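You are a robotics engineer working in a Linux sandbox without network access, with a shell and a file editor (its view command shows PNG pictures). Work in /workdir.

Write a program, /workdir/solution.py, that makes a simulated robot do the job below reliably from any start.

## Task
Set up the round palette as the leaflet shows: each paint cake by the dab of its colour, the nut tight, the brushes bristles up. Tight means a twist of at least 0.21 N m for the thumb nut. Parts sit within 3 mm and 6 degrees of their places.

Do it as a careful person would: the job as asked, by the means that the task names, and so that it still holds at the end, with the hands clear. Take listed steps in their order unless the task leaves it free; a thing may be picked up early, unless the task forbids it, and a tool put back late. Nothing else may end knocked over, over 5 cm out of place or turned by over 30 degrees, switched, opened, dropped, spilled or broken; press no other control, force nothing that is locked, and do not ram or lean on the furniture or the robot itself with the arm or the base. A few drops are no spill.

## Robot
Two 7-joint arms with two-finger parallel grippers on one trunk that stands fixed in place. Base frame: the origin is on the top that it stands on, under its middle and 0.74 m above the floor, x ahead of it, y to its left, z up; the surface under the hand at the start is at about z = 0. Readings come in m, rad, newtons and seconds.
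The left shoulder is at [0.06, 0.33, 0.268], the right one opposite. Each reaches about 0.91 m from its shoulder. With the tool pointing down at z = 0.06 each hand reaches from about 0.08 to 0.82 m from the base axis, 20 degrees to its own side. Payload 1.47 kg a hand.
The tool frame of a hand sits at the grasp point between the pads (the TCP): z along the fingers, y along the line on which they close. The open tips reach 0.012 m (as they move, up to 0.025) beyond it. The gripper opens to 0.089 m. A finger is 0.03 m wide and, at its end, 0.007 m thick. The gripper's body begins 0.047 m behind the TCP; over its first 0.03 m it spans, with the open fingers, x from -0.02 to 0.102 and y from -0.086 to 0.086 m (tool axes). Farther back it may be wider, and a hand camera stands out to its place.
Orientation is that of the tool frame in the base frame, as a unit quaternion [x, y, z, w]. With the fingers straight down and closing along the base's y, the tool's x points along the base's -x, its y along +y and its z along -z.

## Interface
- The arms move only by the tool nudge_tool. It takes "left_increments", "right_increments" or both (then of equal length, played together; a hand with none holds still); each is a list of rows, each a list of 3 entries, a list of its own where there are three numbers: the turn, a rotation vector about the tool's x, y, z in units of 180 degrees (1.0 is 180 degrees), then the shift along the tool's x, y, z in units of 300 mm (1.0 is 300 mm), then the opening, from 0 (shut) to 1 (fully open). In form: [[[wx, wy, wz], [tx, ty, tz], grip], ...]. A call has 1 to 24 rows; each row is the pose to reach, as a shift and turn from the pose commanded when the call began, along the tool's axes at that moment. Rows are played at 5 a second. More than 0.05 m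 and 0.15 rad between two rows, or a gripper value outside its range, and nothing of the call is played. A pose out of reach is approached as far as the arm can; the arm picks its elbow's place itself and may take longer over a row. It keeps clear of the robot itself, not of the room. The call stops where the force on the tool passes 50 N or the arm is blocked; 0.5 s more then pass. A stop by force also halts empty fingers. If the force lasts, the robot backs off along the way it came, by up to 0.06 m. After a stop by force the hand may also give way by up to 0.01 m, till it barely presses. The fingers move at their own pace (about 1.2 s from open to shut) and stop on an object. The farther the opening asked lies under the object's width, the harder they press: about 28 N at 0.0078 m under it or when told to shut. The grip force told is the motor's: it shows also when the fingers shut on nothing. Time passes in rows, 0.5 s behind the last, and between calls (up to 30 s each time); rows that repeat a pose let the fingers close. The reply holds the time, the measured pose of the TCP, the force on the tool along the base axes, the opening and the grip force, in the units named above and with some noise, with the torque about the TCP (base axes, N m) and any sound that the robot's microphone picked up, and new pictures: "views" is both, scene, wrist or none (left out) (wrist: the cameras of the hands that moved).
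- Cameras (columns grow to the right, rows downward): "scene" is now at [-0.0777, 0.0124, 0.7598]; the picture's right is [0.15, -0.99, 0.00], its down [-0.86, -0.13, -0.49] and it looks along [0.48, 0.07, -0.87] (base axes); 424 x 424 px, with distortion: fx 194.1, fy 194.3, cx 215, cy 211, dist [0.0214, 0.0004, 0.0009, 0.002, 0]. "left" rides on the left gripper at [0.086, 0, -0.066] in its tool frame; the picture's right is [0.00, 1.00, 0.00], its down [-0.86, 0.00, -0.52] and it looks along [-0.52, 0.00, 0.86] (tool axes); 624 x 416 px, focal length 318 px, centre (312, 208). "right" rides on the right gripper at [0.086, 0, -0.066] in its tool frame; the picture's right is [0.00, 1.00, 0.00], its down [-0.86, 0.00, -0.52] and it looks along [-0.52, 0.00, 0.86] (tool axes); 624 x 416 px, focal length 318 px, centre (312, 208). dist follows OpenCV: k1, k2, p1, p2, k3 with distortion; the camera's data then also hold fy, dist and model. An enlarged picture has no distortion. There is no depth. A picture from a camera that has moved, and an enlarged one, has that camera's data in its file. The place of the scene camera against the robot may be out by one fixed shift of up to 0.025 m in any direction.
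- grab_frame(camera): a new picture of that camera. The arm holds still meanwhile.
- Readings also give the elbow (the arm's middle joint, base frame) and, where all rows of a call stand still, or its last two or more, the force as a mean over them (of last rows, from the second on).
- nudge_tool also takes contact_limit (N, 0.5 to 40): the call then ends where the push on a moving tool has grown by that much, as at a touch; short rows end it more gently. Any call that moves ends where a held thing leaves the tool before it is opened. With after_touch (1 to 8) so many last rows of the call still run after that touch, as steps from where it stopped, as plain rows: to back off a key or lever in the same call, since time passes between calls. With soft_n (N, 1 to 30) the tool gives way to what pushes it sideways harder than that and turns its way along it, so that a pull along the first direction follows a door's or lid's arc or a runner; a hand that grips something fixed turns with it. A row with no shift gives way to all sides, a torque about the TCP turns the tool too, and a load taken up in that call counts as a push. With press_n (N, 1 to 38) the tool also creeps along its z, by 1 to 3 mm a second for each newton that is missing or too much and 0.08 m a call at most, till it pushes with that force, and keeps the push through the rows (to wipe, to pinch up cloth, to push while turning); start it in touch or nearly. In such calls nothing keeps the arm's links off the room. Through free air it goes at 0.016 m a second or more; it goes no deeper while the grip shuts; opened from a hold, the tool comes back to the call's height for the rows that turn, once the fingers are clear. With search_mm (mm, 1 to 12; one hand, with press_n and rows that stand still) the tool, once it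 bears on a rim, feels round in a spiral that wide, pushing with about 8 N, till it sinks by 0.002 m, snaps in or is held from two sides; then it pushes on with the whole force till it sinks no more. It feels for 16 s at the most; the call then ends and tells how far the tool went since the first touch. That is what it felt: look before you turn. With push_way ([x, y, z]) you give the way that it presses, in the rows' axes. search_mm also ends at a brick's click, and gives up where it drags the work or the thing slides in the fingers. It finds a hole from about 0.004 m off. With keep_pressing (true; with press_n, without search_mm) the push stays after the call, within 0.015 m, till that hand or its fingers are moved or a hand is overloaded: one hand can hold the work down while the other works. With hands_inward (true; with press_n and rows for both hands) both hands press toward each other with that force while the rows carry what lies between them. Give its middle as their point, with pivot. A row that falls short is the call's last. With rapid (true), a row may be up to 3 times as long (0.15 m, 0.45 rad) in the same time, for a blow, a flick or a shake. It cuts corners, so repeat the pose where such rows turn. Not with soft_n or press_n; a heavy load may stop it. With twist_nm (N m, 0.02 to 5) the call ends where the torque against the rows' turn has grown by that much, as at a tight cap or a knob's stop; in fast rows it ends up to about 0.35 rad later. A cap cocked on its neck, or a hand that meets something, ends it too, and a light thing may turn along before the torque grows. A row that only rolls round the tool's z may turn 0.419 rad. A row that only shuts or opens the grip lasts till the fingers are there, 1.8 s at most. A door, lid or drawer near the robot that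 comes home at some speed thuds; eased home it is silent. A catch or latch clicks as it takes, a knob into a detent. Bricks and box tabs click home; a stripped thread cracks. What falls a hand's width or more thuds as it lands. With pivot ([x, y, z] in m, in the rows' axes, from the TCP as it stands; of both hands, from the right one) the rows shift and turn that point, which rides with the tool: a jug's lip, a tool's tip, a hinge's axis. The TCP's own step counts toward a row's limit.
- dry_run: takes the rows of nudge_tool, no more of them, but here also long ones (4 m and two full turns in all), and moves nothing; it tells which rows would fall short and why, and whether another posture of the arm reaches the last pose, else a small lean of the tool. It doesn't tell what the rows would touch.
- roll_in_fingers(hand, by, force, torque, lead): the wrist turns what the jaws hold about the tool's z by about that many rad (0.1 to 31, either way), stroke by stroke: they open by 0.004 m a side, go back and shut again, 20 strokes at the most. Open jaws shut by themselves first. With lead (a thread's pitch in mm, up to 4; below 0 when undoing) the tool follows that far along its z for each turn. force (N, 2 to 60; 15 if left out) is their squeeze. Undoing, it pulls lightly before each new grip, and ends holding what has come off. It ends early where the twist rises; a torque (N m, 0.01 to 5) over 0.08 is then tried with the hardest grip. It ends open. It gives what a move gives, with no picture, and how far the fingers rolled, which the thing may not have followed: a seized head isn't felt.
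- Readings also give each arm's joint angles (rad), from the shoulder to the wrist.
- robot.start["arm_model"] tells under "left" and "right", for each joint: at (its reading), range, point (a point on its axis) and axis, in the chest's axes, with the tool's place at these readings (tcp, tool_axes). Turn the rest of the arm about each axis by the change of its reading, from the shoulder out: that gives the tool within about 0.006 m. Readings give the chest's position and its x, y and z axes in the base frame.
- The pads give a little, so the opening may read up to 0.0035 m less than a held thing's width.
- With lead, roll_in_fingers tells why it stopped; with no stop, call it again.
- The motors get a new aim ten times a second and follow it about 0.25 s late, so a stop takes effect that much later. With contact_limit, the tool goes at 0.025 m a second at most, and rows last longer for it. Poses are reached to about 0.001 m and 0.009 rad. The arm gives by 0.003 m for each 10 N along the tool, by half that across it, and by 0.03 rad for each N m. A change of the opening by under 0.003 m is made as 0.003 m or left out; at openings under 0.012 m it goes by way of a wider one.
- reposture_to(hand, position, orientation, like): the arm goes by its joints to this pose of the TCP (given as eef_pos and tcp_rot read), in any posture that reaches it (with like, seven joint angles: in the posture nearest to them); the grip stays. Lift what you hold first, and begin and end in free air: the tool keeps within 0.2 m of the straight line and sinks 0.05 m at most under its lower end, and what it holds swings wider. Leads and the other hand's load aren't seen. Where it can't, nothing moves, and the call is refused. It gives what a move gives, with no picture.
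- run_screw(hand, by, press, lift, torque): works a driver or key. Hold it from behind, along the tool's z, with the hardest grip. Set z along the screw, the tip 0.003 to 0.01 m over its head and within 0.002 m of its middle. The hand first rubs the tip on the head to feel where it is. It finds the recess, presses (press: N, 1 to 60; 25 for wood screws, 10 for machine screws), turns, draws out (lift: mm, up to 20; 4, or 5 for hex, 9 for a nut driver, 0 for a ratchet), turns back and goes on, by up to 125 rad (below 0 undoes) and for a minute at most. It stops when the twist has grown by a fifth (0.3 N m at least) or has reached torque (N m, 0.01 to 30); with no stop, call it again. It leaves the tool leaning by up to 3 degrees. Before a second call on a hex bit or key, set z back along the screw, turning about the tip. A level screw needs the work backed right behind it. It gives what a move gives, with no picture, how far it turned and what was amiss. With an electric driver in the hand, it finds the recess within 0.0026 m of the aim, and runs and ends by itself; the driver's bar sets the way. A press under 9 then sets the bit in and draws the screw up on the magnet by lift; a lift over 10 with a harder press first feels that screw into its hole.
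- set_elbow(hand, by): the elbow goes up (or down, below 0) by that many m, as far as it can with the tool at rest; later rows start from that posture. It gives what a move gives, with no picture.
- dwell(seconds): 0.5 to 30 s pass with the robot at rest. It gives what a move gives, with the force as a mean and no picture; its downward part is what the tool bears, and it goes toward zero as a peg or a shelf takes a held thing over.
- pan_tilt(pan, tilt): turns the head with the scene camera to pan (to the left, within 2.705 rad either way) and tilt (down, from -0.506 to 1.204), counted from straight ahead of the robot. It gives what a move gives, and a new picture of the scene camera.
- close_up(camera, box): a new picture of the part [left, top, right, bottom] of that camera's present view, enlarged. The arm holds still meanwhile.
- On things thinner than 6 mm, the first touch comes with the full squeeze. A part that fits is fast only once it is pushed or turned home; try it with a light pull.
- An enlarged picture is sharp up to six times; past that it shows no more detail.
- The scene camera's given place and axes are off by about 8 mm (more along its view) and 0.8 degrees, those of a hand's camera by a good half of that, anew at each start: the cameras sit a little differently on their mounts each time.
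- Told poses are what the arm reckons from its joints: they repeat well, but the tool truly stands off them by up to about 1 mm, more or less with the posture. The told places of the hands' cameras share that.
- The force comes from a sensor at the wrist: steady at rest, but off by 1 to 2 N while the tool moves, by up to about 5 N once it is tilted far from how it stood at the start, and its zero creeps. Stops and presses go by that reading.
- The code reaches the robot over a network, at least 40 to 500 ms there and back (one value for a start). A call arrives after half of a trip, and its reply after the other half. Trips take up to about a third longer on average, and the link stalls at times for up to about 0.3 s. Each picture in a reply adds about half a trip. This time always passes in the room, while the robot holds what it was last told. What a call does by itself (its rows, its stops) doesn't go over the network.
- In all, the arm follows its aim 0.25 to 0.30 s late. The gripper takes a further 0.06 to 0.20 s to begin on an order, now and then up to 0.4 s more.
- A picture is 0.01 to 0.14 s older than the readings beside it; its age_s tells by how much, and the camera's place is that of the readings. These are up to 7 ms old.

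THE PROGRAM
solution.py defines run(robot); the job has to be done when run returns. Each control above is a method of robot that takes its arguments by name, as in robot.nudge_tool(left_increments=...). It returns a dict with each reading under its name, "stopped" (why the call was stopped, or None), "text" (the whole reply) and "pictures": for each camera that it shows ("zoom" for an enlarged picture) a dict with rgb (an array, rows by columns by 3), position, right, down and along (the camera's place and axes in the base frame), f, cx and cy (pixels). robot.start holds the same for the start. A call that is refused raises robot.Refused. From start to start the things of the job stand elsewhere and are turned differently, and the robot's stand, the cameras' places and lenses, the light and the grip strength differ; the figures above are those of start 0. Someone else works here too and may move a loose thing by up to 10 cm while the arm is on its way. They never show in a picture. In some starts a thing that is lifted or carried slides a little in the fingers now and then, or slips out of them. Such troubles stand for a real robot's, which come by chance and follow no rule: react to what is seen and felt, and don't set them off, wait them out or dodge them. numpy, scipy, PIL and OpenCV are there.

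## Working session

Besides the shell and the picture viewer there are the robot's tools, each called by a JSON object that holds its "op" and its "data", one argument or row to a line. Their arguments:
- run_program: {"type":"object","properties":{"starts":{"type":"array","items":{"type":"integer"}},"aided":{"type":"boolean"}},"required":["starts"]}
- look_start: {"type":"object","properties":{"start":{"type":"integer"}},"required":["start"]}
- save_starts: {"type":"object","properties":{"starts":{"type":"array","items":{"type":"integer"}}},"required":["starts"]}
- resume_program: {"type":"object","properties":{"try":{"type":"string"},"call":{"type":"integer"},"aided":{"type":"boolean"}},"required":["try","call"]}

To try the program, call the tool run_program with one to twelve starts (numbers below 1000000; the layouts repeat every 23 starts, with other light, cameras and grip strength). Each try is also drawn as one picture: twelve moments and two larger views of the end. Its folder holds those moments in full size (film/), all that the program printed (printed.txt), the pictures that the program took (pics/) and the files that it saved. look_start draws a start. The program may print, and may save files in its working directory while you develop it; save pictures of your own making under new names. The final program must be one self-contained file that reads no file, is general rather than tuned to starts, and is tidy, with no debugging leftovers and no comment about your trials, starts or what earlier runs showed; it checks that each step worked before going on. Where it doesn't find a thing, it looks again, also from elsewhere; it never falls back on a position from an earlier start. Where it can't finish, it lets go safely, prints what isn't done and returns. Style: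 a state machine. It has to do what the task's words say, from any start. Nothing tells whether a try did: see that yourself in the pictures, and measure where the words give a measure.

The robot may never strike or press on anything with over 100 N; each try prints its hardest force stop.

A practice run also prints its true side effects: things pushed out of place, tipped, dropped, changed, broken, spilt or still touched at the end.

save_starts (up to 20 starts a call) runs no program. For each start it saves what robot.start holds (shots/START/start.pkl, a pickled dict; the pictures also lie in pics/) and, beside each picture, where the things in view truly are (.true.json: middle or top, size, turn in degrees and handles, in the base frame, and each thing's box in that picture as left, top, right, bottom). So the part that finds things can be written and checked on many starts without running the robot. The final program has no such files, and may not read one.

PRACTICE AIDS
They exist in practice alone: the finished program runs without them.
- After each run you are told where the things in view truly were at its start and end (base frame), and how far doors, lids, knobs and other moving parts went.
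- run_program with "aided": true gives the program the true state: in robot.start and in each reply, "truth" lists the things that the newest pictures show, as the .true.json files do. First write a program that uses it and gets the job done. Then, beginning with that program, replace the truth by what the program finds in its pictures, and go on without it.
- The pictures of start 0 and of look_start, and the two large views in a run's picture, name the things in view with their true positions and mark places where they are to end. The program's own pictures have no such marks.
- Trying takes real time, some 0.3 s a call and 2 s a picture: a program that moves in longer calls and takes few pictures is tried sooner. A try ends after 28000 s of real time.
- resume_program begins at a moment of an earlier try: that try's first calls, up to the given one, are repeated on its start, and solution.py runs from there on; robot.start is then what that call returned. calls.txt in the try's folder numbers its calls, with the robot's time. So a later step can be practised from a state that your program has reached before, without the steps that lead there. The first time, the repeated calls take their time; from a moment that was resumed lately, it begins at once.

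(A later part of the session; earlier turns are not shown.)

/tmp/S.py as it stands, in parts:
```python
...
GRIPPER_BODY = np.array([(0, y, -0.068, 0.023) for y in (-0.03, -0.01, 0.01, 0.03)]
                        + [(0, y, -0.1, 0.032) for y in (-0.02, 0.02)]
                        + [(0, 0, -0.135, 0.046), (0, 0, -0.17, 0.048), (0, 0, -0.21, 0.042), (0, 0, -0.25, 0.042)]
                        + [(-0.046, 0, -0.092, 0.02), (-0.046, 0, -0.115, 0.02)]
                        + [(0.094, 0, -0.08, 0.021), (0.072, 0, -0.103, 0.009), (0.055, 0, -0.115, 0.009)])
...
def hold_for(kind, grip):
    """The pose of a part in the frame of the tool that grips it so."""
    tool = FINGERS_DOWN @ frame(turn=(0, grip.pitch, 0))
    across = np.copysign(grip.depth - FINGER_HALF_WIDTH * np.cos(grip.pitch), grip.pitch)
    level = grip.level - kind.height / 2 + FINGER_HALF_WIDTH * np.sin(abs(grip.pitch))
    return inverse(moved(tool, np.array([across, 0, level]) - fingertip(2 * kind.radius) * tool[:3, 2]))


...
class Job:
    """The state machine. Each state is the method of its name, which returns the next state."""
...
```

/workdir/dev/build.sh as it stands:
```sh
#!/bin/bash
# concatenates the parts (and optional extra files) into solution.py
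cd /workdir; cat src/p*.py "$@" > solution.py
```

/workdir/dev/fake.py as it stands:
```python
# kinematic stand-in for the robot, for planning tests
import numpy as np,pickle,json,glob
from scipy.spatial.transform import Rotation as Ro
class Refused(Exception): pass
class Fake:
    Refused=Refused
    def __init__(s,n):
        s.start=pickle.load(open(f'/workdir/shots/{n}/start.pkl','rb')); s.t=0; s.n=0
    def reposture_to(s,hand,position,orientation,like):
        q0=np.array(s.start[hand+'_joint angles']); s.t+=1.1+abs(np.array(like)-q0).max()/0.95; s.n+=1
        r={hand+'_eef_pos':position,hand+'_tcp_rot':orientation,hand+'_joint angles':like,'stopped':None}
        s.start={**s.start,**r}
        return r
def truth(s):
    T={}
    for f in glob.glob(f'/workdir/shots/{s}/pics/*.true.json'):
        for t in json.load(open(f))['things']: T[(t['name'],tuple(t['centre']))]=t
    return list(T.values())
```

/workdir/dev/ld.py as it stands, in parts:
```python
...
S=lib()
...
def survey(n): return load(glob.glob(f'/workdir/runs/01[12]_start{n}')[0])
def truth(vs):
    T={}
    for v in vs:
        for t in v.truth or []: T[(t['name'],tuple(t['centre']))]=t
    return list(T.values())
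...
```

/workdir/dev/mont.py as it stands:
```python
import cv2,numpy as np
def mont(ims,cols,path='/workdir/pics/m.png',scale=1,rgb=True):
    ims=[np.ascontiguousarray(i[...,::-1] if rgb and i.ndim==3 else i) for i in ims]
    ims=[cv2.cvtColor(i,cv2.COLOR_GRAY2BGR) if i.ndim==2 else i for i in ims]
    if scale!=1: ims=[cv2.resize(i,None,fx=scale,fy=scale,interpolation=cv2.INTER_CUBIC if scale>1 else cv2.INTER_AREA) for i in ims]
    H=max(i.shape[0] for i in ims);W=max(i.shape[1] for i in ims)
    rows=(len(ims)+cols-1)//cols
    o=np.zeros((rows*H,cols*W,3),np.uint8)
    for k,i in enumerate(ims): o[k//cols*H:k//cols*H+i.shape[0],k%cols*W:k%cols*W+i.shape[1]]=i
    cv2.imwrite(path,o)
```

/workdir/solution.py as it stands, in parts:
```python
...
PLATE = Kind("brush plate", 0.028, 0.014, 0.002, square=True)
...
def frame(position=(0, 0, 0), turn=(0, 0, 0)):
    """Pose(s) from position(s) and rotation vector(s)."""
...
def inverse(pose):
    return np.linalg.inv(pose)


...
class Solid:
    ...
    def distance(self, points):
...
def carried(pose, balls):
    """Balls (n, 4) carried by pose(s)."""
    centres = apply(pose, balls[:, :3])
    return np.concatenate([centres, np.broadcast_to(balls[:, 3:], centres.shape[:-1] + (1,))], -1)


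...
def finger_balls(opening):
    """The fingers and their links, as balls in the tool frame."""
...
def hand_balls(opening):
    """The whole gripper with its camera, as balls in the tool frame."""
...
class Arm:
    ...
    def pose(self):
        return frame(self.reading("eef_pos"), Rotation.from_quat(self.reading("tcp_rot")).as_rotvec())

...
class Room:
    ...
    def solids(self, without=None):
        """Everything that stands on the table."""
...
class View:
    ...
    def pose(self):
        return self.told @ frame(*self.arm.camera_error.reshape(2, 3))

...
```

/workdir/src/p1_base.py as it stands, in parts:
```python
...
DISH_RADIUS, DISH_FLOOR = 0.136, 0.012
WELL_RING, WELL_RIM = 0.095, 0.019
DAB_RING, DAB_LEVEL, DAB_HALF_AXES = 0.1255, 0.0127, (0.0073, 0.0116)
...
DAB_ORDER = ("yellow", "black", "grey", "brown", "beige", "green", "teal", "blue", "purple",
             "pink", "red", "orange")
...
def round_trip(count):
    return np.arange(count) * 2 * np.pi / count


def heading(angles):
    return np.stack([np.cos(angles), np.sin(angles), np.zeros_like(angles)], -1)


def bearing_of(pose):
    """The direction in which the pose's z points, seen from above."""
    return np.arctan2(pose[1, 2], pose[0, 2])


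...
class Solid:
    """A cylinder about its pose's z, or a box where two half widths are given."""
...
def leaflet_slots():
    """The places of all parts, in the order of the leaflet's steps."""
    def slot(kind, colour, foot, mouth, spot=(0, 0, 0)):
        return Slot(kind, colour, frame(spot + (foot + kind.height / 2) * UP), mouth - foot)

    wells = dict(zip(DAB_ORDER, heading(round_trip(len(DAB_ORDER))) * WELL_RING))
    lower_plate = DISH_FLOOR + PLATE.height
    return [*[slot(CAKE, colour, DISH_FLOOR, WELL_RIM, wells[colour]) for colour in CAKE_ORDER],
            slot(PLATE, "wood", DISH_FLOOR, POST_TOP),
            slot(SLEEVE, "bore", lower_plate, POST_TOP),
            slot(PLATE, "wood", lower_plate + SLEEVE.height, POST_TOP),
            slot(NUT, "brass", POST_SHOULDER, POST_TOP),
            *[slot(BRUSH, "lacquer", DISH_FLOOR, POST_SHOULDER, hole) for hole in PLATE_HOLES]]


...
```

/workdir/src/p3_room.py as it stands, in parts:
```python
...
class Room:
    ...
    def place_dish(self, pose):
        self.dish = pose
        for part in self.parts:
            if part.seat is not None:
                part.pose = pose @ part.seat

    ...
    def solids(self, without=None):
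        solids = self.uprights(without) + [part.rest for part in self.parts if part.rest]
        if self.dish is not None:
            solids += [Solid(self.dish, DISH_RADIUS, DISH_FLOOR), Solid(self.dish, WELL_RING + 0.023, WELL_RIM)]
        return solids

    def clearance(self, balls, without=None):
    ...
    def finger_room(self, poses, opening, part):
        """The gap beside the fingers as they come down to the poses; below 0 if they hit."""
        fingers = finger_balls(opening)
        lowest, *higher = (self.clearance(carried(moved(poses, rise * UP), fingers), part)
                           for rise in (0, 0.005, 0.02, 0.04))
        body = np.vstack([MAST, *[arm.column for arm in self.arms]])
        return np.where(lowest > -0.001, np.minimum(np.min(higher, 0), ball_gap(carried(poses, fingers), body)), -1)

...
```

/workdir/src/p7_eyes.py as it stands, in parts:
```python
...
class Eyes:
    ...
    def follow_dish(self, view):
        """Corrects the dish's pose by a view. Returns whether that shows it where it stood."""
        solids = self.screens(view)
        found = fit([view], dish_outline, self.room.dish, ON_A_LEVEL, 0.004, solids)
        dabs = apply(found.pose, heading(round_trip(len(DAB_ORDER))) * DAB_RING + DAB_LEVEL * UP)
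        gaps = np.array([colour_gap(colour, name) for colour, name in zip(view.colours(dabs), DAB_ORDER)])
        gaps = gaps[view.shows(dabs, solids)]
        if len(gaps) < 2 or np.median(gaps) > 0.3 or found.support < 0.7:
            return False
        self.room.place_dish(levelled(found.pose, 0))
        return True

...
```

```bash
        return State.CHOOSE

    def choose(self):
        """Takes up the leaflet's next step."""
        self.slot = next((slot for slot in self.slots if slot.part is None), None)
        if self.slot is None:
            return State.REVIEW
        fitting = [part for part in self.room.loose()
                   if part.kind is self.slot.kind and part.colour == self.slot.colour]
        self.part = min(fitting, key=lambda part: (part.merit > 0, part.attempts))
        return State.APPROACH if self.part.merit else State.SEARCH

    def search(self):
        """Looks for the part round its last place, then all over the table."""
        room, eyes, part = self.room, self.eyes, self.part
        if part.pose is not None:
            spot, views = part.pose[:3, 3] * [1, 1, 0], []
            self.arm = min(room.arms, key=lambda arm: norm(arm.shoulder - spot))
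            for distance, pitch in ((0.3, LOOKING_DOWN), (0.3, 0.15)):
                views.append(eyes.look_at(self.arm, spot, distance, pitch, views))
                eyes.notice(views[-1:], 2 * NEARBY, spot)
                if part.merit:
                    return State.APPROACH
        for arm in (self.arm, room.other(self.arm)):
            for view in self.sweep(arm):
                eyes.notice([view], 0.4)
                if part.merit:
                    return State.APPROACH
        raise Setback(f"the {part} is not to be found")

    def approach(self):
        """Brings an open hand over the part and looks whether it is still there."""
        room, part = self.room, self.part
        part.attempts += 1
        self.arm, self.grip, picks = choose_grip(room, part, self.slot, self.arm, self.failed)
        self.failed.append((self.arm, self.grip))
        room.make_way_for(self.arm)
        self.arm.set_opening(2 * part.kind.radius + FINGER_PLAY)
        room.travel_by_any(self.arm, picks)
        expected = part.pose[:3, 3]
        self.eyes.notice([self.eyes.snap(self.arm)], NEARBY, expected)
        if not part.merit or norm(part.pose[:3, 3] - expected) > 0.015:
            self.failed.pop()
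            raise Setback(f"the {part} is not where it was")
        return State.GRASP

    def grasp(self):
        """Goes down to the part, grips it and lifts it."""
        arm, part = self.arm, self.part
        arm.hold = hold_for(part.kind, self.grip)
        goal = self.tool_for(part.pose)
        if self.room.finger_room(goal[None], arm.opening, part)[0] < 0.001:
            raise Setback(f"there is no room for the fingers at the {part}")
        lift = lift_for(part.kind, part.pose)
        self.move(moved(goal, min(lift, 0.06) * UP))
        self.move(goal, contact_limit=GUARD_N)
        arm.set_opening(2 * part.kind.radius - SQUEEZE)
        if not arm.is_gripping() or arm.opening > 2 * part.kind.radius + 0.003:
            raise Setback(f"the fingers have not got the {part}")
        arm.load, self.misses = part, 0
        self.move(moved(goal, lift * UP), stride=0.02)
        self.check_load()
        return State.CARRY

    def carry(self):
        """Takes the part over its slot. A hand with a brush cannot see the dish from there."""
        arm, part = self.arm, self.part
        if part.kind is BRUSH or self.misses:
            self.eyes.measure_hold(self.eyes.view_dish(arm))
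        self.room.travel_by_any(arm, place_ways(self.room, arm, part, arm.hold, self.slot))
        self.check_load()
        return State.ALIGN

    def align(self):
        """Measures the part in the fingers against the dish, from high up and from just above."""
        arm, eyes, kind = self.arm, self.eyes, self.part.kind
        view = eyes.snap(arm)
        eyes.measure_hold(view)
        if kind is not BRUSH and not eyes.follow_dish(view):
            raise Setback("the dish is not where it was")
        if not self.room.descents(arm, self.over_seat(0)[None], self.slot.rise,
                                  2 * kind.radius + RELEASE_PLAY, self.part):
            raise Setback(f"as the {self.part} sits in the fingers, they have no room")
        self.move(self.over_seat(self.slot.mouth + 0.01), stride=0.02)
        view = eyes.snap(arm)
        eyes.measure_hold(view)
        if kind is not BRUSH:
            eyes.follow_dish(view)
        return State.INSERT

    def insert(self):
        """Lowers the part until it touches; if that is too early, feels for the hole."""
        arm, kind = self.arm, self.part.kind
        self.move(self.over_seat(self.slot.mouth + 0.005), stride=0.01)
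        arm.glide(self.over_seat(-0.002), stride=0.01, contact_limit=INSERT_N)
        self.check_load()
        if self.gap_to_seat() > kind.drop:
            raise Setback(f"the {self.part} stopped {self.gap_to_seat() * 1000:.1f} mm over its seat")
        return State.TIGHTEN if kind is NUT else State.RELEASE

    def tighten(self):
        """Screws the nut down until it takes the twist."""
        arm = self.arm
        while self.gap_to_seat() > -0.003:
            stopped = arm.roll(20, force=15, torque=TIGHTENING_NM, lead=THREAD_PITCH_MM)["stopped"]
            if stopped:
                break
        else:
            raise Setback("the nut does not get tight")
        if "torque" not in stopped or self.gap_to_seat() > SEAT_SHIFT:
            raise Setback(f"the nut stopped {self.gap_to_seat() * 1000:.1f} mm over its seat: {stopped}")
        return State.RELEASE

    def release(self):
        self.let_go()
        self.part.pose = self.room.dish @ self.slot.pose
        self.move(self.over_seat(self.slot.rise), stride=0.02)
        return State.VERIFY

    def verify(self):
        """Looks whether the part sits in its slot, from a second side if need be."""
        eyes, part, slot = self.eyes, self.part, self.slot
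        views = [] if part.kind is BRUSH else [eyes.snap(self.arm)]
        seat = eyes.seat_of(views, part, slot) if views and eyes.follow_dish(views[0]) else None
        while seat is None and len(views) < 3:
            views.append(eyes.view_dish(self.arm, 0.15, views))
            seat = eyes.seat_of(views[-1:], part, slot)
        if seat is None:
            part.merit = 0.0
            raise Setback(f"the {part} does not sit in its place")
        part.seat, slot.part = seat, part
        self.room.place_dish(self.room.dish)
        self.failed, self.setbacks = [], 0
        return State.CHOOSE

    def set_down(self):
        raise Setback("cannot set down")

    def recover(self):
        """Takes stock after a setback and gets the hand into free air."""
        arm = self.arm
        if arm.load and not arm.is_gripping():
            arm.load.merit = 0.0
            self.let_go()
        elif self.part and not arm.load:
            arm.set_opening(max(arm.opening, 2 * self.part.kind.radius) + RELEASE_PLAY)
        arm.rise(max(CRUISE - arm.lowest(), 0.02), stride=0.02)
        if not self.surveyed:
            return State.SURVEY
        if arm.load:
            return State.CARRY if self.misses < 4 else State.SET_DOWN
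        return State.CHOOSE

    def review(self):
        return State.FINISH

    def finish(self):
        """Takes the hands clear and tells what is not done."""
        try:
            self.room.park(self.arm)
        except Setback as setback:
            print(setback)
        missing = [str(slot) for slot in self.slots if slot.part is None]
        print("not in place: " + ", ".join(missing) if missing else "the palette is set up")
        return State.DONE


def run(robot):
    Job(robot).run()
E
cat > dev/hook.py <<'E'


# ---- development hooks (not part of the final program)
import pickle as _pk, time as _tm, os as _os
_OPT = dict(resume=None, stop_after=None)
try: _OPT.update(eval(open('/workdir/dev/opt.txt').read()))
except FileNotFoundError: pass
class _Rec:
    def __init__(s, robot):
        s.r = robot; s.start = robot.start; s.Refused = robot.Refused; s.n = 0; s.f = open('log.pkl', 'wb'); s.t = robot.start.get('time_s', 0)
        s.put('start', s.slim(robot.start))
    def slim(s, r):
        r = dict(r)
        if r.get('pictures'): r['pictures'] = {k: {**v, 'rgb': None} for k, v in r['pictures'].items()}
        return r
    def put(s, *a): _pk.dump(a, s.f); s.f.flush()
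    def __getattr__(s, name):
        def call(**kw):
            s.n += 1
            try: r = getattr(s.r, name)(**kw)
            except s.r.Refused as e:
                s.put('refused', s.n, name, kw, str(e)); raise
            s.t = r.get('time_s', s.t)
            s.put('call', s.n, name, kw, s.slim(r)); return r
        return call
def _freeze(job):
    link = job.eyes.link; robot = link.robot; pics = link.readings.pop('pictures', None); link.robot = None
    class P(_pk.Pickler):
        def persistent_id(s, o):
            if isinstance(o, Kind): return ('kind', KINDS.index(o))
            if isinstance(o, Solid) and o in UNSURVEYED: return ('uns', UNSURVEYED.index(o))
            if isinstance(o, type) and globals().get(o.__name__) is o and o.__module__ == __name__: return ('cls', o.__name__)
    import io; b = io.BytesIO(); P(b).dump(job); link.robot = robot
    return b.getvalue()
def _thaw(data, robot):
    import io
    class U(_pk.Unpickler):
        def persistent_load(s, p): return KINDS[p[1]] if p[0] == 'kind' else UNSURVEYED[p[1]] if p[0] == 'uns' else globals()[p[1]]
    job = U(io.BytesIO(data)).load(); job.eyes.link.robot = robot
    return job
def _read(path):
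    out = []
    with open(path + '/log.pkl', 'rb') as f:
        try:
            while True: out.append(_pk.load(f))
        except EOFError: return out
def run(robot):
    rec = _Rec(robot); state = State.SURVEY
    if _OPT['resume']:
        path, n = _OPT['resume']
        e = [e for e in _read(path) if e[0] == 'state' and e[1] == n][0]
        job = _thaw(e[3], rec); state = State[e[2]]; rec.n = n
    else: job = Job(rec)
    t0 = _tm.time()
    while state is not State.DONE:
        rec.put('state', rec.n, state.name, _freeze(job), str(job.slot), rec.t, _tm.time() - t0)
        if _OPT['stop_after'] is not None and sum(s.part is not None for s in job.slots) >= _OPT['stop_after'] and job.surveyed: break
        state = job.step(state)
    print('calls', rec.n, 'sim', round(rec.t), 'real', round(_tm.time() - t0), 'cpu', round(_tm.process_time()))
E
cat > /tmp/t2.py <<'E'
import sys,time; sys.path[:0]=['/workdir/dev']
from ld import *
import pickle,os
for n in map(int,sys.argv[1:]):
    t0=time.time()
    job=S.Job(fake.Fake(n)); room=job.room
    vs,arms=survey(n)
    for v in vs: v.arm=[a for a in room.arms if a.side==v.arm.side][0]
    for a in room.arms: job.eyes.calibrate([v for v in vs if v.arm is a])
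    pts,seen,bare=S.chart_mat(vs,room.dish[:3,3]*[1,0,0])
    room.fixtures=S.backdrop(pts,bare,room.dish); room.mat=cv2.convexHull(pts[bare][:,:2].astype(np.float32))
    job.eyes.notice(vs,0.4); room.clutter=S.clutter(pts,seen,bare,room.solids())
    T=truth(vs); errs=[]
    for p in room.parts:
        if not p.merit: print('  MISSING',p); continue
        c=[t for t in T if (str(p) in t['name'])]
        errs.append(min([np.linalg.norm(np.array(t['centre'])-p.pose[:3,3]) for t in c]+[9])*1000)
    print(n,'errs',np.round(errs,0).astype(int),'t',round(time.time()-t0))
    for a in room.arms: a.link.readings[a.side+'_width']=0.012
    for a in sorted(room.arms,key=lambda arm:-arm.outward*arm.pose[1,3]): room.park(a)
    out=[]; t0=time.time(); arm=room.arms[0]
    for slot in job.slots:
        job.choose(); part=job.part; kind=part.kind
        try:
            arm,grip,picks=S.choose_grip(room,part,slot,arm)
            room.make_way_for(arm); arm.link.readings[arm.side+'_width']=2*kind.radius+S.FINGER_PLAY
            w=room.travel_by_any(arm,picks)
            arm.load,arm.hold=part,S.hold_for(kind,grip); arm.link.readings[arm.side+'_width']=2*kind.radius
            w2=room.travel_by_any(arm,S.place_ways(room,arm,part,arm.hold,slot))
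            out.append(f'{part.colour[:3]}:{arm.side[0]}{kind.grips.index(grip)}({w.cost:.0f},{w2.cost:.0f})')
        except S.Setback as e: out.append(f'!!{part}:{e}')
        arm.load=None; part.seat=slot.pose; slot.part=part; room.place_dish(room.dish)
    print('  ',' '.join(out),'cpu',round(time.time()-t0),'sim',round(job.eyes.link.robot.t),job.eyes.link.robot.n,flush=True)
E
(OMP_NUM_THREADS=1 python3 /tmp/t2.py 0 1 2 3 4 5 > /tmp/a.txt 2>&1 & OMP_NUM_THREADS=1 python3 /tmp/t2.py 6 7 8 9 10 11 > /tmp/b.txt 2>&1; wait); cat /tmp/a.txt /tmp/b.txt
```

```text
0 errs [   2    3    1    2    2    2    3    4    2    2    2    2    3    2    2 9000  647  693  256  252] t 23
   pin:l0(0,0) red:l0(0,0) ora:r0(0,0) yel:r0(0,0) gre:r0(0,0) tea:r0(0,0) blu:r0(0,0) pur:r0(0,0) bla:r0(0,0) gre:r0(0,0) bro:r0(0,0) bei:r0(1,0) !!brush plate:no hand can take the brush plate to its place bor:r0(0,1) woo:r0(0,0) bra:r0(0,0) lac:r1(1,0) lac:r1(1,0) lac:l1(1,0) lac:l1(1,0) cpu 6 sim 152 52
1 errs [   1    2    2    1    1    1    1    1    1    2    1    1    1    0    1 9000  176  401  458  211] t 21
   pin:l0(0,0) red:l0(0,0) ora:r0(0,0) yel:r0(0,0) gre:l0(0,0) tea:l0(0,0) blu:l0(0,0) pur:l0(0,0) bla:r0(0,0) gre:r0(0,0) bro:r2(1,0) bei:r2(1,0) !!brush plate:no hand can take the brush plate to its place bor:r0(0,1) woo:r0(0,0) bra:r0(0,0) lac:l1(1,0) lac:r2(1,0) lac:r2(1,1) lac:l1(1,0) cpu 6 sim 162 63
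2 errs [   2    1    1    1    2    1    1    1    1    1    2    1    1    2    2 9000  582  277  239  628] t 18
   pin:l0(0,0) red:l0(0,0) ora:r0(0,0) yel:r0(0,0) gre:l0(0,0) tea:l0(0,0) blu:l0(0,0) pur:l0(0,0) bla:r0(0,0) gre:r0(0,0) bro:l0(0,0) bei:r1(0,0) !!brush plate:no hand can take the brush plate to its place bor:r2(0,0) woo:l0(1,0) bra:l0(0,0) lac:r1(1,0) lac:l1(1,0) lac:l2(1,0) lac:r1(1,0) cpu 6 sim 170 69
3 errs [   2    1    2    2    1    2    2    2    2    2    2    2    1    2    1 9000  183  149   14    2] t 18
   pin:l0(0,0) red:l0(0,0) ora:l3(2,0) yel:l0(0,0) gre:r0(0,0) tea:r1(0,0) blu:r0(0,0) pur:r0(0,0) bla:r1(0,0) gre:r0(0,0) bro:l0(0,0) bei:l4(1,0) !!brush plate:no hand can take the brush plate to its place bor:l0(0,1) woo:l0(0,0) bra:l0(0,0) lac:l1(1,0) lac:l1(1,0) lac:l2(1,0) lac:r1(1,0) cpu 6 sim 138 53
4 errs [   2    1    1    2    2    1    2    2    1    1    1    1    1    1    1 9000   14    3  606  557] t 17
   pin:r0(0,0) red:r3(0,0) ora:r0(0,0) yel:r0(0,0) gre:r1(0,0) tea:l1(0,0) blu:l3(0,1) pur:r1(0,0) bla:r0(0,0) gre:r0(0,0) bro:r0(0,0) bei:l2(1,0) !!brush plate:no hand can take the brush plate to its place bor:l0(0,1) woo:l0(0,0) bra:r0(0,0) lac:r2(0,0) lac:r1(0,0) lac:r1(0,0) lac:r2(0,0) cpu 7 sim 166 58
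5 errs [   1    1    1    1    1    1    1    1    1    1    1    1    0    2    0 9000   48    4  575  628] t 20
   pin:l0(0,0) red:l0(0,0) ora:r2(0,0) yel:l0(0,0) gre:l0(1,0) tea:l0(0,0) blu:l0(0,0) pur:l0(0,0) bla:l0(0,0) gre:l0(0,0) bro:l0(0,0) bei:l3(2,0) !!brush plate:no hand can take the brush plate to its place bor:l0(0,1) woo:l0(0,0) bra:l0(0,0) lac:l1(1,0) lac:l1(1,0) lac:l1(0,0) lac:l2(0,0) cpu 5 sim 148 53
6 errs [   1    1    1    1    1    1    1    1    1    1    1    1    1    1    1 9000  621  275  576  298] t 24
   pin:l0(0,0) red:l0(0,0) ora:r0(0,0) yel:r0(0,0) gre:r0(0,0) tea:l0(0,0) blu:l0(0,0) pur:l0(0,0) bla:l0(0,0) gre:l0(0,0) bro:l0(0,0) bei:l3(2,0) !!brush plate:no hand can take the brush plate to its place bor:l0(0,1) woo:l0(0,0) bra:l0(0,0) lac:r1(1,0) lac:l1(1,0) lac:r1(1,0) lac:l1(1,0) cpu 7 sim 163 59
7 errs [   2    2    1    1    1    1    2    1    2    1    1    1    1    1    1 9000  193  203  734  694] t 19
   pin:l0(0,0) red:l0(0,0) ora:r1(0,0) yel:r0(0,0) gre:r0(1,0) tea:l0(0,0) blu:l0(0,0) pur:l0(0,0) bla:r0(0,0) gre:r0(0,0) bro:r0(0,0) bei:r1(1,0) !!brush plate:no hand can take the brush plate to its place bor:r0(0,1) woo:l0(0,0) bra:l0(0,0) lac:l1(1,0) lac:l1(1,0) lac:r1(2,0) lac:l2(0,0) cpu 6 sim 172 64
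8 errs [   5    3    2    2    2    2    3    4    2    1    1    2    2    3    1 9000  225  574  613  251] t 18
   pin:l0(0,0) red:l0(0,0) ora:l1(0,0) yel:l0(0,0) gre:l0(0,0) tea:l0(0,0) blu:l0(0,0) pur:l0(0,0) bla:r0(0,0) gre:r0(0,0) bro:r0(1,0) bei:r2(0,0) !!brush plate:no hand can take the brush plate to its place bor:r0(0,1) woo:r0(0,0) bra:r0(0,0) lac:l1(1,0) lac:l1(0,0) lac:l2(0,0) lac:l2(0,0) cpu 5 sim 149 51
9 errs [   1    2    1    1    1    1    1    1    2    1    2    2    2    1    1 9000    3   15    3    4] t 18
   pin:l0(0,0) red:l0(0,0) ora:l3(0,0) yel:l0(0,0) gre:r0(0,0) tea:l0(0,0) blu:l0(0,0) pur:l0(0,0) bla:l1(0,0) gre:l0(0,0) bro:l1(0,0) bei:l1(0,0) !!brush plate:no hand can take the brush plate to its place bor:r0(0,1) woo:r0(0,0) bra:r0(0,0) lac:l1(0,0) lac:r2(0,0) lac:l1(0,0) lac:r1(0,0) cpu 6 sim 186 60
10 errs [   1    1    1    1    1    1    1    2    1    1    1    1    0    1    2 9000  660  187  212  704] t 17
   pin:l0(0,0) red:l3(3,0) ora:r0(0,0) yel:r0(0,0) gre:r2(1,0) tea:r0(0,0) blu:l0(0,0) pur:l0(0,0) bla:r0(0,0) gre:r0(0,0) bro:r0(0,0) bei:r2(1,0) !!brush plate:no hand can take the brush plate to its place bor:r0(0,1) woo:l0(0,0) bra:l0(0,0) lac:r1(1,0) lac:l1(2,0) lac:l1(1,1) lac:r1(1,1) cpu 9 sim 166 65
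11 errs [   1    1    2    3    2    1    2    1    2    1    2    3    1    1    1 9000   16    2  569  597] t 20
   pin:r0(0,0) red:r3(0,0) ora:r0(0,0) yel:r0(0,0) gre:r3(2,0) tea:l0(0,0) blu:l1(0,0) pur:r0(0,0) bla:r0(0,0) gre:r0(0,0) bro:r0(0,0) bei:r0(1,0) !!brush plate:no hand can take the brush plate to its place bor:r0(0,1) woo:r0(0,0) bra:r0(1,0) lac:r2(0,0) lac:r1(0,0) lac:r1(0,0) lac:r1(1,0) cpu 7 sim 151 54
```

```bash
cd /workdir; cat > /tmp/t3.py <<'E'
import sys,time; sys.path[:0]=['/workdir/dev']
from ld import *
print(sorted({t['name'] for t in truth(survey(3)[0])}), sorted({t['name'] for t in fake.truth(3)}))
job=S.Job(fake.Fake(1)); room=job.room; room.fixtures=[]
room.dish=S.frame((0.35,0,0))
for slot,part in list(zip(job.slots,room.parts))[:12]: part.seat=slot.pose; part.merit=1
room.place_dish(room.dish)
slot=job.slots[12]; part=room.parts[12]
for g in S.PLATE.grips:
    hold=S.hold_for(S.PLATE,g); tool=room.dish@slot.pose@S.inverse(hold); op=0.056+S.RELEASE_PLAY
    b=S.carried(tool,S.hand_balls(op))
    sol=room.solids(part)
    d=np.array([s.distance(b[:,:3])-b[:,3] for s in sol])
    nf=len(S.finger_balls(op))
    i=np.unravel_index(d[:,nf:].argmin(),d[:,nf:].shape); j=np.unravel_index(d[:,:nf].argmin(),d[:,:nf].shape)
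    print(g,'fingers',room.finger_room(tool[None],op,part),d[:,:nf].min().round(4),j,'body',d[:,nf:].min().round(4),i,S.GRIPPER_BODY[i[1]],'tcp',tool[:3,3])
E
python3 /tmp/t3.py; grep -n "plate\|31" runs/007_start0/solution.py | head -20; cat runs/007_start0/printed.txt | tail -22 | cut -c1-220
```

```text
['beige paint cake', 'black paint cake', 'blue paint cake', 'brown paint cake', 'brush plate', 'class brush', 'green paint cake', 'grey paint cake', 'orange paint cake', 'palette dish', 'pink paint cake', 'purple paint cake', 'red paint cake', 'spacer sleeve', 'teal paint cake', 'yellow paint cake'] ['beige paint cake', 'black paint cake', 'blue paint cake', 'brown paint cake', 'brush plate', 'green paint cake', 'grey paint cake', 'orange paint cake', 'palette dish', 'pink paint cake', 'purple paint cake', 'red paint cake', 'spacer sleeve', 'teal paint cake', 'yellow paint cake']
Grip(pitch=0.54, depth=0.012, level=0.002, cost=0) fingers [-1.] -0.003 (np.int64(14), np.int64(17)) body 0.0168 (np.int64(12), np.int64(1)) [ 0.    -0.01  -0.068  0.023] tcp [0.3398 0.     0.0402]
Grip(pitch=0.72, depth=0.014, level=0.002, cost=0.5) fingers [-1.] -0.0032 (np.int64(14), np.int64(17)) body 0.0277 (np.int64(12), np.int64(2)) [ 0.     0.01  -0.068  0.023] tcp [0.3385 0.     0.0401]
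Grip(pitch=0.3, depth=0.018, level=0.002, cost=0.5) fingers [-1.] -0.0031 (np.int64(14), np.int64(17)) body -0.0042 (np.int64(12), np.int64(2)) [ 0.     0.01  -0.068  0.023] tcp [0.3473 0.     0.039 ]
Grip(pitch=0, depth=0.015, level=0.002, cost=0.8) fingers [-1.] -0.0036 (np.int64(14), np.int64(17)) body -0.018 (np.int64(12), np.int64(2)) [ 0.     0.01  -0.068  0.023] tcp [0.35   0.     0.0356]
Grip(pitch=-0.5, depth=0.01, level=0.002, cost=2) fingers [-1.] -0.003 (np.int64(14), np.int64(25)) body 0.0115 (np.int64(12), np.int64(2)) [ 0.     0.01  -0.068  0.023] tcp [0.3572 0.     0.0401]
21:    # plate
22:    h='left'; P=np.array([0.489,0.334]); R=down(180+8,31); x.mv(h,w=0.075)
26:    R=down(180+YAW-90,31)
 r t 48.8 at [ 0.3755 -0.0578  0.0662] err [-0.3 -1.   0.1] F [-0.2, 0.2, -0.5] T [-0.04, -0.04, 0.0] w 0.0381 24.8  []
 r t 49.7 at [ 0.3773 -0.0598  0.0589] err [ 0.2 -0.5 -0.2] F [-0.3, 0.2, -0.5] T [-0.04, -0.05, 0.0] w 0.0381 24.4  []
OFF [ 1.9793 -0.287 ] r t 51.5 at [ 0.3762 -0.06    0.0504] err [-0.9 -0.7  9.3] F [-0.5, -0.4, 0.0] T [0.0, -0.01, 0.0] w 0.0381 23.9 stopped in row 6 (right hand): the force on the tool changed by as much as was asked;
 r t 52.4 at [ 0.3767 -0.0598  0.0653] err [ 0.5  0.2 -0.1] F [0.1, 0.1, -0.4] T [-0.02, 0.0, 0.0] w 0.0381 24.4  []
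 r t 53.3 at [ 0.3734 -0.059   0.0591] err [ 0.3 -0.3  0. ] F [-0.3, 0.0, -0.6] T [0.0, -0.05, 0.0] w 0.0381 24.6  []
OFF [-1.9793  0.287 ] r t 55.4 at [ 0.3743 -0.0595  0.0488] err [ 1.2 -0.8  7.7] F [0.0, -2.4, 1.2] T [-0.08, -0.02, 0.0] w 0.0381 24.7 stopped in row 8 (right hand): the force on the tool changed by as much as was asked
 r t 56.3 at [ 0.3735 -0.0583  0.0639] err [-0.8  1.2  0.1] F [-0.1, -0.1, -0.4] T [0.0, -0.02, -0.01] w 0.0381 24.7  []
 r t 57.2 at [ 0.375  -0.0584  0.0589] err [-0.1  0.6 -0.2] F [0.0, -0.4, -0.5] T [0.03, -0.01, -0.01] w 0.0381 24.1  []
 r t 59.1 at [ 0.3744 -0.0584  0.0505] err [-0.7  0.6  9.4] F [-0.5, -0.4, 0.7] T [-0.06, 0.0, 0.01] w 0.0381 24.5 stopped in row 7 (right hand): the force on the tool changed by as much as was asked; the commanded pose 
 r t 60.2 at [ 0.3745 -0.0583  0.0507] err [0.1 0.1 0.2] F [-0.3, -0.1, -0.2] T [0.01, -0.04, 0.0] w 0.0466 0.1  []
 r t 61.7 at [ 0.3751 -0.0574  0.1512] err [0.7 1.  0.7] F [-0.3, 0.2, 0.2] T [-0.03, -0.04, -0.01] w 0.0466 0.1  []
repo right dt 2.3 dq 0.91 [-0.0683 -0.6532 -0.      2.4059 -0.      1.389  -0.0684] e 0.0000 [-0.068, -0.656, 0.0, 2.407, -0.002, 1.388, -0.065] [-0.2  0.2  0.5] 0.0035 None fk [ 0.0692 -0.5558 -0.1062]
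 l t 65.3 at [0.3496 0.4996 0.3498] err [-0.4 -0.4 -0.2] F [0.0, 0.0, 0.0] T [0.0, 0.0, 0.0] w 0.0747 0.0  []
repo left dt 2.8 dq 1.64 [-0.9581 -0.1277  0.9892  2.8447 -0.0366 -0.1655  0.2338] e 0.0000 [-0.934, -0.12, 0.963, 2.843, -0.031, -0.162, 0.223] [-0.1952 -0.2534 -0.3951] 0.0054 None fk [ 0.0798  0.3367 -0.3593]
 l t 71.8 at [0.4784 0.3323 0.0277] err [ 0.4 -0.2 -0.3] F [-0.1, -0.4, -0.7] T [0.03, -0.03, 0.06] w 0.0747 0.2  []
 l t 73.5 at [0.4784 0.3324 0.028 ] err [ 0.4 -0.1  0. ] F [-0.1, -0.1, -0.3] T [0.0, -0.06, 0.05] w 0.0559 27.8  []
 l t 75.5 at [0.4777 0.3317 0.1582] err [-0.3 -0.8  0.2] F [0.1, -0.1, -0.8] T [-0.01, -0.01, 0.03] w 0.0559 27.8  []
repo left dt 2.9 dq 1.41 [ 0.5451 -0.0638 -0.      2.4773  0.8456  0.6862 -1.8289] e 0.0000 [0.527, -0.061, 0.019, 2.473, 0.841, 0.688, -1.826] [ 0.5054 -0.598   0.1049] 0.0053 None fk [ 0.0595 -0.0526  0.0365]
PLATE l t 82.8 at [0.3895 0.0445 0.1027] err [-0.6  0.  -0.3] F [-2.2, 0.2, 1.2] T [-0.01, 0.08, -0.06] w 0.0559 27.7  []
PLATE l t 87.4 at [0.3896 0.0443 0.0395] err [-0.5 -0.2  2.5] F [-0.8, 0.5, 0.7] T [-0.01, 0.05, -0.04] w 0.0559 27.5 stopped in row 17 (left hand): the force on the tool changed by as much as was asked; the commanded po
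 l t 88.9 at [0.39   0.0444 0.0396] err [0.4 0.1 0.1] F [0.3, 0.4, 0.4] T [-0.01, -0.01, -0.03] w 0.0662 0.0  []
 l t 90.3 at [0.3903 0.0451 0.1601] err [0.7 0.8 0.6] F [0.1, 0.1, 0.2] T [0.01, -0.03, -0.04] w 0.0662 0.1  []
```

```bash
cd /workdir; cat > dev/sub.py <<'E'
def sub(path,old,new):
    path='/workdir/'+path
    s=open(path).read(); assert s.count(old)==1,(path,s.count(old),old)
    open(path,'w').write(s.replace(old,new))
E
python3 - <<'E'
import sys; sys.path[:0]=['dev']
from sub import sub
sub('src/p3_room.py','''            solids += [Solid(self.dish, DISH_RADIUS, DISH_FLOOR), Solid(self.dish, WELL_RING + 0.023, WELL_RIM)]
''','''            solids += [Solid(self.dish, DISH_RADIUS, DISH_FLOOR),
                       *[Solid(well, WELL_RADIUS, WELL_RIM) for well in self.dish @ frame(SPOKES * WELL_RING)]]
''')
sub('src/p1_base.py','WELL_RING, WELL_RIM = 0.095, 0.019','WELL_RING, WELL_RADIUS, WELL_RIM = 0.095, 0.023, 0.019')
sub('src/p1_base.py','''def bearing_of''','''SPOKES = heading(round_trip(len(DAB_ORDER)))      # toward the wells and dabs, in the dish's frame


def bearing_of''')
sub('src/p1_base.py','heading(round_trip(len(DAB_ORDER))) * WELL_RING','SPOKES * WELL_RING')
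sub('src/p7_eyes.py','heading(round_trip(len(DAB_ORDER))) * DAB_RING','SPOKES * DAB_RING')
E
OMP_NUM_THREADS=1 python3 /tmp/t2.py 3 | tail -1; echo "{}" > dev/opt.txt; bash dev/build.sh dev/hook.py; git add -A >/dev/null; git commit -qm "first state machine"
```

```text
   pin:l0(0,0) red:l0(0,0) ora:l3(2,0) yel:l0(0,0) gre:r0(0,0) tea:r1(0,0) blu:r0(0,0) pur:r0(0,0) bla:r1(0,0) gre:r0(0,0) bro:l0(0,0) bei:l4(1,0) woo:l0(0,0) bor:l0(0,1) woo:l0(0,0) bra:l0(0,0) lac:l1(1,0) lac:l1(1,0) lac:l2(1,0) lac:r1(1,0) cpu 7 sim 149 55
bash: git: command not found
bash: git: command not found
```

{"op": "run_program", "data": {
  "starts": [0,1,3],
  "aided": true
}}

```text
start 0: the program ran to its end; ended at 1074 s after 601 calls; force stops 0; side effects: none; picture: runs/013_start0/film.png
truly, at the start (base frame, m): palette dish middle [0.388, 0.033, 0.05], turned -98.0 degrees; yellow paint cake middle [0.39, 0.241, 0.01], turned 20.0 degrees; orange paint cake middle [0.125, 0.108, 0.01], turned -143.0 degrees; red paint cake middle [0.234, -0.248, 0.01], turned 59.0 degrees; pink paint cake middle [0.324, -0.257, 0.01], turned -90.0 degrees; purple paint cake middle [0.489, -0.209, 0.01], turned -101.0 degrees; blue paint cake middle [0.288, -0.182, 0.01], turned -101.0 degrees; teal paint cake middle [0.375, 0.304, 0.01], turned 174.0 degrees; green paint cake middle [0.189, -0.081, 0.01], turned -164.0 degrees; beige paint cake middle [0.201, 0.273, 0.01], turned -155.0 degrees; brown paint cake middle [0.283, 0.315, 0.01], turned -99.0 degrees; grey paint cake middle [0.36, -0.165, 0.01], turned -113.0 degrees; black paint cake middle [0.196, 0.174, 0.01], turned -94.0 degrees; brush plate middle [0.571, 0.357, 0.007], turned -165.0 degrees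; brush plate middle [0.489, 0.334, 0.007], turned -82.0 degrees; spacer sleeve middle [0.418, -0.185, 0.025], turned 86.0 degrees
truly, at the end (base frame, m): palette dish middle [0.388, 0.033, 0.05], turned -98.0 degrees; yellow paint cake middle [0.39, 0.241, 0.01], turned 20.0 degrees; orange paint cake middle [0.466, -0.024, 0.026], turned -174.0 degrees; red paint cake middle [0.423, -0.055, 0.022], turned -53.0 degrees; pink paint cake middle [0.375, -0.061, 0.022], turned 143.0 degrees; purple paint cake middle [0.489, -0.209, 0.01], turned -101.0 degrees; blue paint cake middle [0.288, -0.182, 0.01], turned -101.0 degrees; teal paint cake middle [0.375, 0.304, 0.01], turned 174.0 degrees; green paint cake middle [0.189, -0.081, 0.01], turned -164.0 degrees; beige paint cake middle [0.201, 0.273, 0.01], turned -155.0 degrees; brown paint cake middle [0.283, 0.315, 0.01], turned -99.0 degrees; grey paint cake middle [0.36, -0.165, 0.01], turned -113.0 degrees; black paint cake middle [0.196, 0.174, 0.01], turned -94.0 degrees; brush plate middle [0.571, 0.357, 0.007], turned -165.0 degrees; brush plate middle [0.489, 0.334, 0.007], turned -82.0 degrees; spacer sleeve middle [0.418, -0.185, 0.025], turned 86.0 degrees
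grasp: the fingers have not got the red paint cake
approach: the red paint cake is not where it was
verify: the orange paint cake does not sit in its place
search: the orange paint cake is not to be found
search: the orange paint cake is not to be found
search: the orange paint cake is not to be found
search: the orange paint cake is not to be found
search: the orange paint cake is not to be found
search: the orange paint cake is not to be found
search: the orange paint cake is not to be found
search: the orange paint cake is not to be found
search: the orange paint cake is not to be found
search: the orange paint cake is not to be found
search: the orange paint cake is not to be found
search: the orange paint cake is not to be found
search: the orange paint cake is not to be found
search: the orange paint cake is not to be found
search: the orange paint cake is not to be found
not in place: orange paint cake, yellow paint cake, green paint cake, teal paint cake, blue paint cake, purple paint cake, black paint cake, grey paint cake, brown paint cake, beige paint cake, brush plate, spacer sleeve, brush plate, thumb nut, brush, brush, brush, brush
calls 601 sim 1074 real 1372 cpu 332

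start 1: the program ran to its end; ended at 1247 s after 715 calls; force stops 0; side effects: none; picture: runs/013_start1/film.png
truly, at the start (base frame, m): palette dish middle [0.32, 0.084, 0.05], turned -82.0 degrees; yellow paint cake middle [0.396, 0.284, 0.01], turned -80.0 degrees; orange paint cake middle [0.109, 0.161, 0.01], turned -78.0 degrees; red paint cake middle [0.227, -0.204, 0.01], turned -59.0 degrees; pink paint cake middle [0.296, -0.209, 0.01], turned -108.0 degrees; purple paint cake middle [0.362, -0.218, 0.01], turned -45.0 degrees; blue paint cake middle [0.317, -0.139, 0.01], turned -65.0 degrees; teal paint cake middle [0.363, 0.363, 0.01], turned -104.0 degrees; green paint cake middle [0.083, -0.154, 0.01], turned 169.0 degrees; beige paint cake middle [0.164, 0.363, 0.01], turned 57.0 degrees; brown paint cake middle [0.177, 0.288, 0.01], turned 70.0 degrees; grey paint cake middle [0.395, -0.133, 0.01], turned -57.0 degrees; black paint cake middle [0.306, 0.299, 0.01], turned -94.0 degrees; brush plate middle [0.519, 0.087, 0.007], turned 91.0 degrees; brush plate middle [0.485, 0.336, 0.007], turned -22.0 degrees; spacer sleeve middle [0.233, -0.143, 0.025], turned 143.0 degrees
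truly, at the end (base frame, m): palette dish middle [0.32, 0.084, 0.05], turned -82.0 degrees; yellow paint cake middle [0.415, 0.1, 0.025], turned -67.0 degrees; orange paint cake middle [0.409, 0.049, 0.022], turned 144.0 degrees; red paint cake middle [0.379, 0.01, 0.022], turned 28.0 degrees; pink paint cake middle [0.336, -0.011, 0.025], turned 55.0 degrees; purple paint cake middle [0.285, -0.004, 0.022], turned -57.0 degrees; blue paint cake middle [0.246, 0.025, 0.022], turned -156.0 degrees; teal paint cake middle [0.226, 0.07, 0.022], turned 168.0 degrees; green paint cake middle [0.232, 0.119, 0.022], turned 139.0 degrees; beige paint cake middle [0.164, 0.363, 0.01], turned 57.0 degrees; brown paint cake middle [0.177, 0.288, 0.01], turned 70.0 degrees; grey paint cake middle [0.395, -0.133, 0.01], turned -57.0 degrees; black paint cake middle [0.395, 0.146, 0.026], turned 34.0 degrees; brush plate middle [0.519, 0.087, 0.007], turned 91.0 degrees; brush plate middle [0.485, 0.336, 0.007], turned -22.0 degrees; spacer sleeve middle [0.233, -0.143, 0.025], turned 143.0 degrees
approach: the right arm cannot get to where it is wanted
approach: the left arm cannot get to where it is wanted
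verify: the black paint cake does not sit in its place
search: the black paint cake is not to be found
search: the black paint cake is not to be found
search: the black paint cake is not to be found
search: the black paint cake is not to be found
search: the black paint cake is not to be found
search: the black paint cake is not to be found
search: the black paint cake is not to be found
search: the black paint cake is not to be found
search: the black paint cake is not to be found
search: the black paint cake is not to be found
search: the black paint cake is not to be found
search: the black paint cake is not to be found
search: the black paint cake is not to be found
search: the black paint cake is not to be found
search: the black paint cake is not to be found
not in place: black paint cake, grey paint cake, brown paint cake, beige paint cake, brush plate, spacer sleeve, brush plate, thumb nut, brush, brush, brush, brush
calls 715 sim 1247 real 1573 cpu 326

start 3: the program ran to its end; ended at 328 s after 226 calls; force stops 0; side effects: none; picture: runs/013_start3/film.png
truly, at the start (base frame, m): palette dish middle [0.344, 0.176, 0.05], turned -89.0 degrees; yellow paint cake middle [0.453, 0.354, 0.01], turned -73.0 degrees; orange paint cake middle [0.162, 0.358, 0.01], turned -113.0 degrees; red paint cake middle [0.135, -0.155, 0.01], turned 81.0 degrees; pink paint cake middle [0.145, 0.024, 0.01], turned -45.0 degrees; purple paint cake middle [0.375, -0.087, 0.01], turned -107.0 degrees; blue paint cake middle [0.309, -0.006, 0.01], turned -78.0 degrees; teal paint cake middle [0.382, 0.353, 0.01], turned 180.0 degrees; green paint cake middle [0.191, -0.068, 0.01], turned 19.0 degrees; beige paint cake middle [0.092, 0.424,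 0.01], turned -137.0 degrees; brown paint cake middle [0.268, 0.434, 0.01], turned -86.0 degrees; grey paint cake middle [0.369, -0.002, 0.01], turned -101.0 degrees; black paint cake middle [0.262, 0.371, 0.01], turned -116.0 degrees; brush plate middle [0.359, 0.428, 0.007], turned -135.0 degrees; brush plate middle [0.497, 0.505, 0.007], turned 139.0 degrees; spacer sleeve middle [0.457, -0.076, 0.025], turned -62.0 degrees
truly, at the end (base frame, m): palette dish middle [0.344, 0.176, 0.05], turned -89.0 degrees; yellow paint cake middle [0.453, 0.354, 0.01], turned -73.0 degrees; orange paint cake middle [0.162, 0.358, 0.01], turned -113.0 degrees; red paint cake middle [0.396, 0.093, 0.026], turned -119.0 degrees; pink paint cake middle [0.346, 0.081, 0.022], turned 36.0 degrees; purple paint cake middle [0.375, -0.087, 0.01], turned -107.0 degrees; blue paint cake middle [0.309, -0.006, 0.01], turned -78.0 degrees; teal paint cake middle [0.382, 0.353, 0.01], turned 180.0 degrees; green paint cake middle [0.191, -0.068, 0.01], turned 19.0 degrees; beige paint cake middle [0.092, 0.424, 0.01], turned -137.0 degrees; grey paint cake middle [0.369, -0.002, 0.01], turned -101.0 degrees; black paint cake middle [0.262, 0.371, 0.01], turned -116.0 degrees; brush plate middle [0.359, 0.428, 0.007], turned -135.0 degrees; brush plate middle [0.497, 0.505, 0.007], turned 139.0 degrees; spacer sleeve middle [0.457, -0.076, 0.025], turned -62.0 degrees; class brush middle [0.237, 0.565, 0.018], turned -83.0 degrees
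grasp: the fingers have not got the orange paint cake
grasp: the fingers have not got the orange paint cake
approach: the right arm cannot get to where it is wanted
grasp: the fingers have not got the orange paint cake
grasp: the fingers have not got the orange paint cake
approach: the right arm cannot get to where it is wanted
approach: the right arm cannot get to where it is wanted
approach: the left arm cannot get to where it is wanted
grasp: the fingers have not got the orange paint cake
grasp: the fingers have not got the orange paint cake
grasp: the fingers have not got the orange paint cake
approach: the right arm cannot get to where it is wanted
grasp: the fingers have not got the orange paint cake
approach: the left arm cannot get to where it is wanted
grasp: the fingers have not got the orange paint cake
grasp: the fingers have not got the orange paint cake
not in place: orange paint cake, yellow paint cake, green paint cake, teal paint cake, blue paint cake, purple paint cake, black paint cake, grey paint cake, brown paint cake, beige paint cake, brush plate, spacer sleeve, brush plate, thumb nut, brush, brush, brush, brush
calls 226 sim 328 real 380 cpu 36
```

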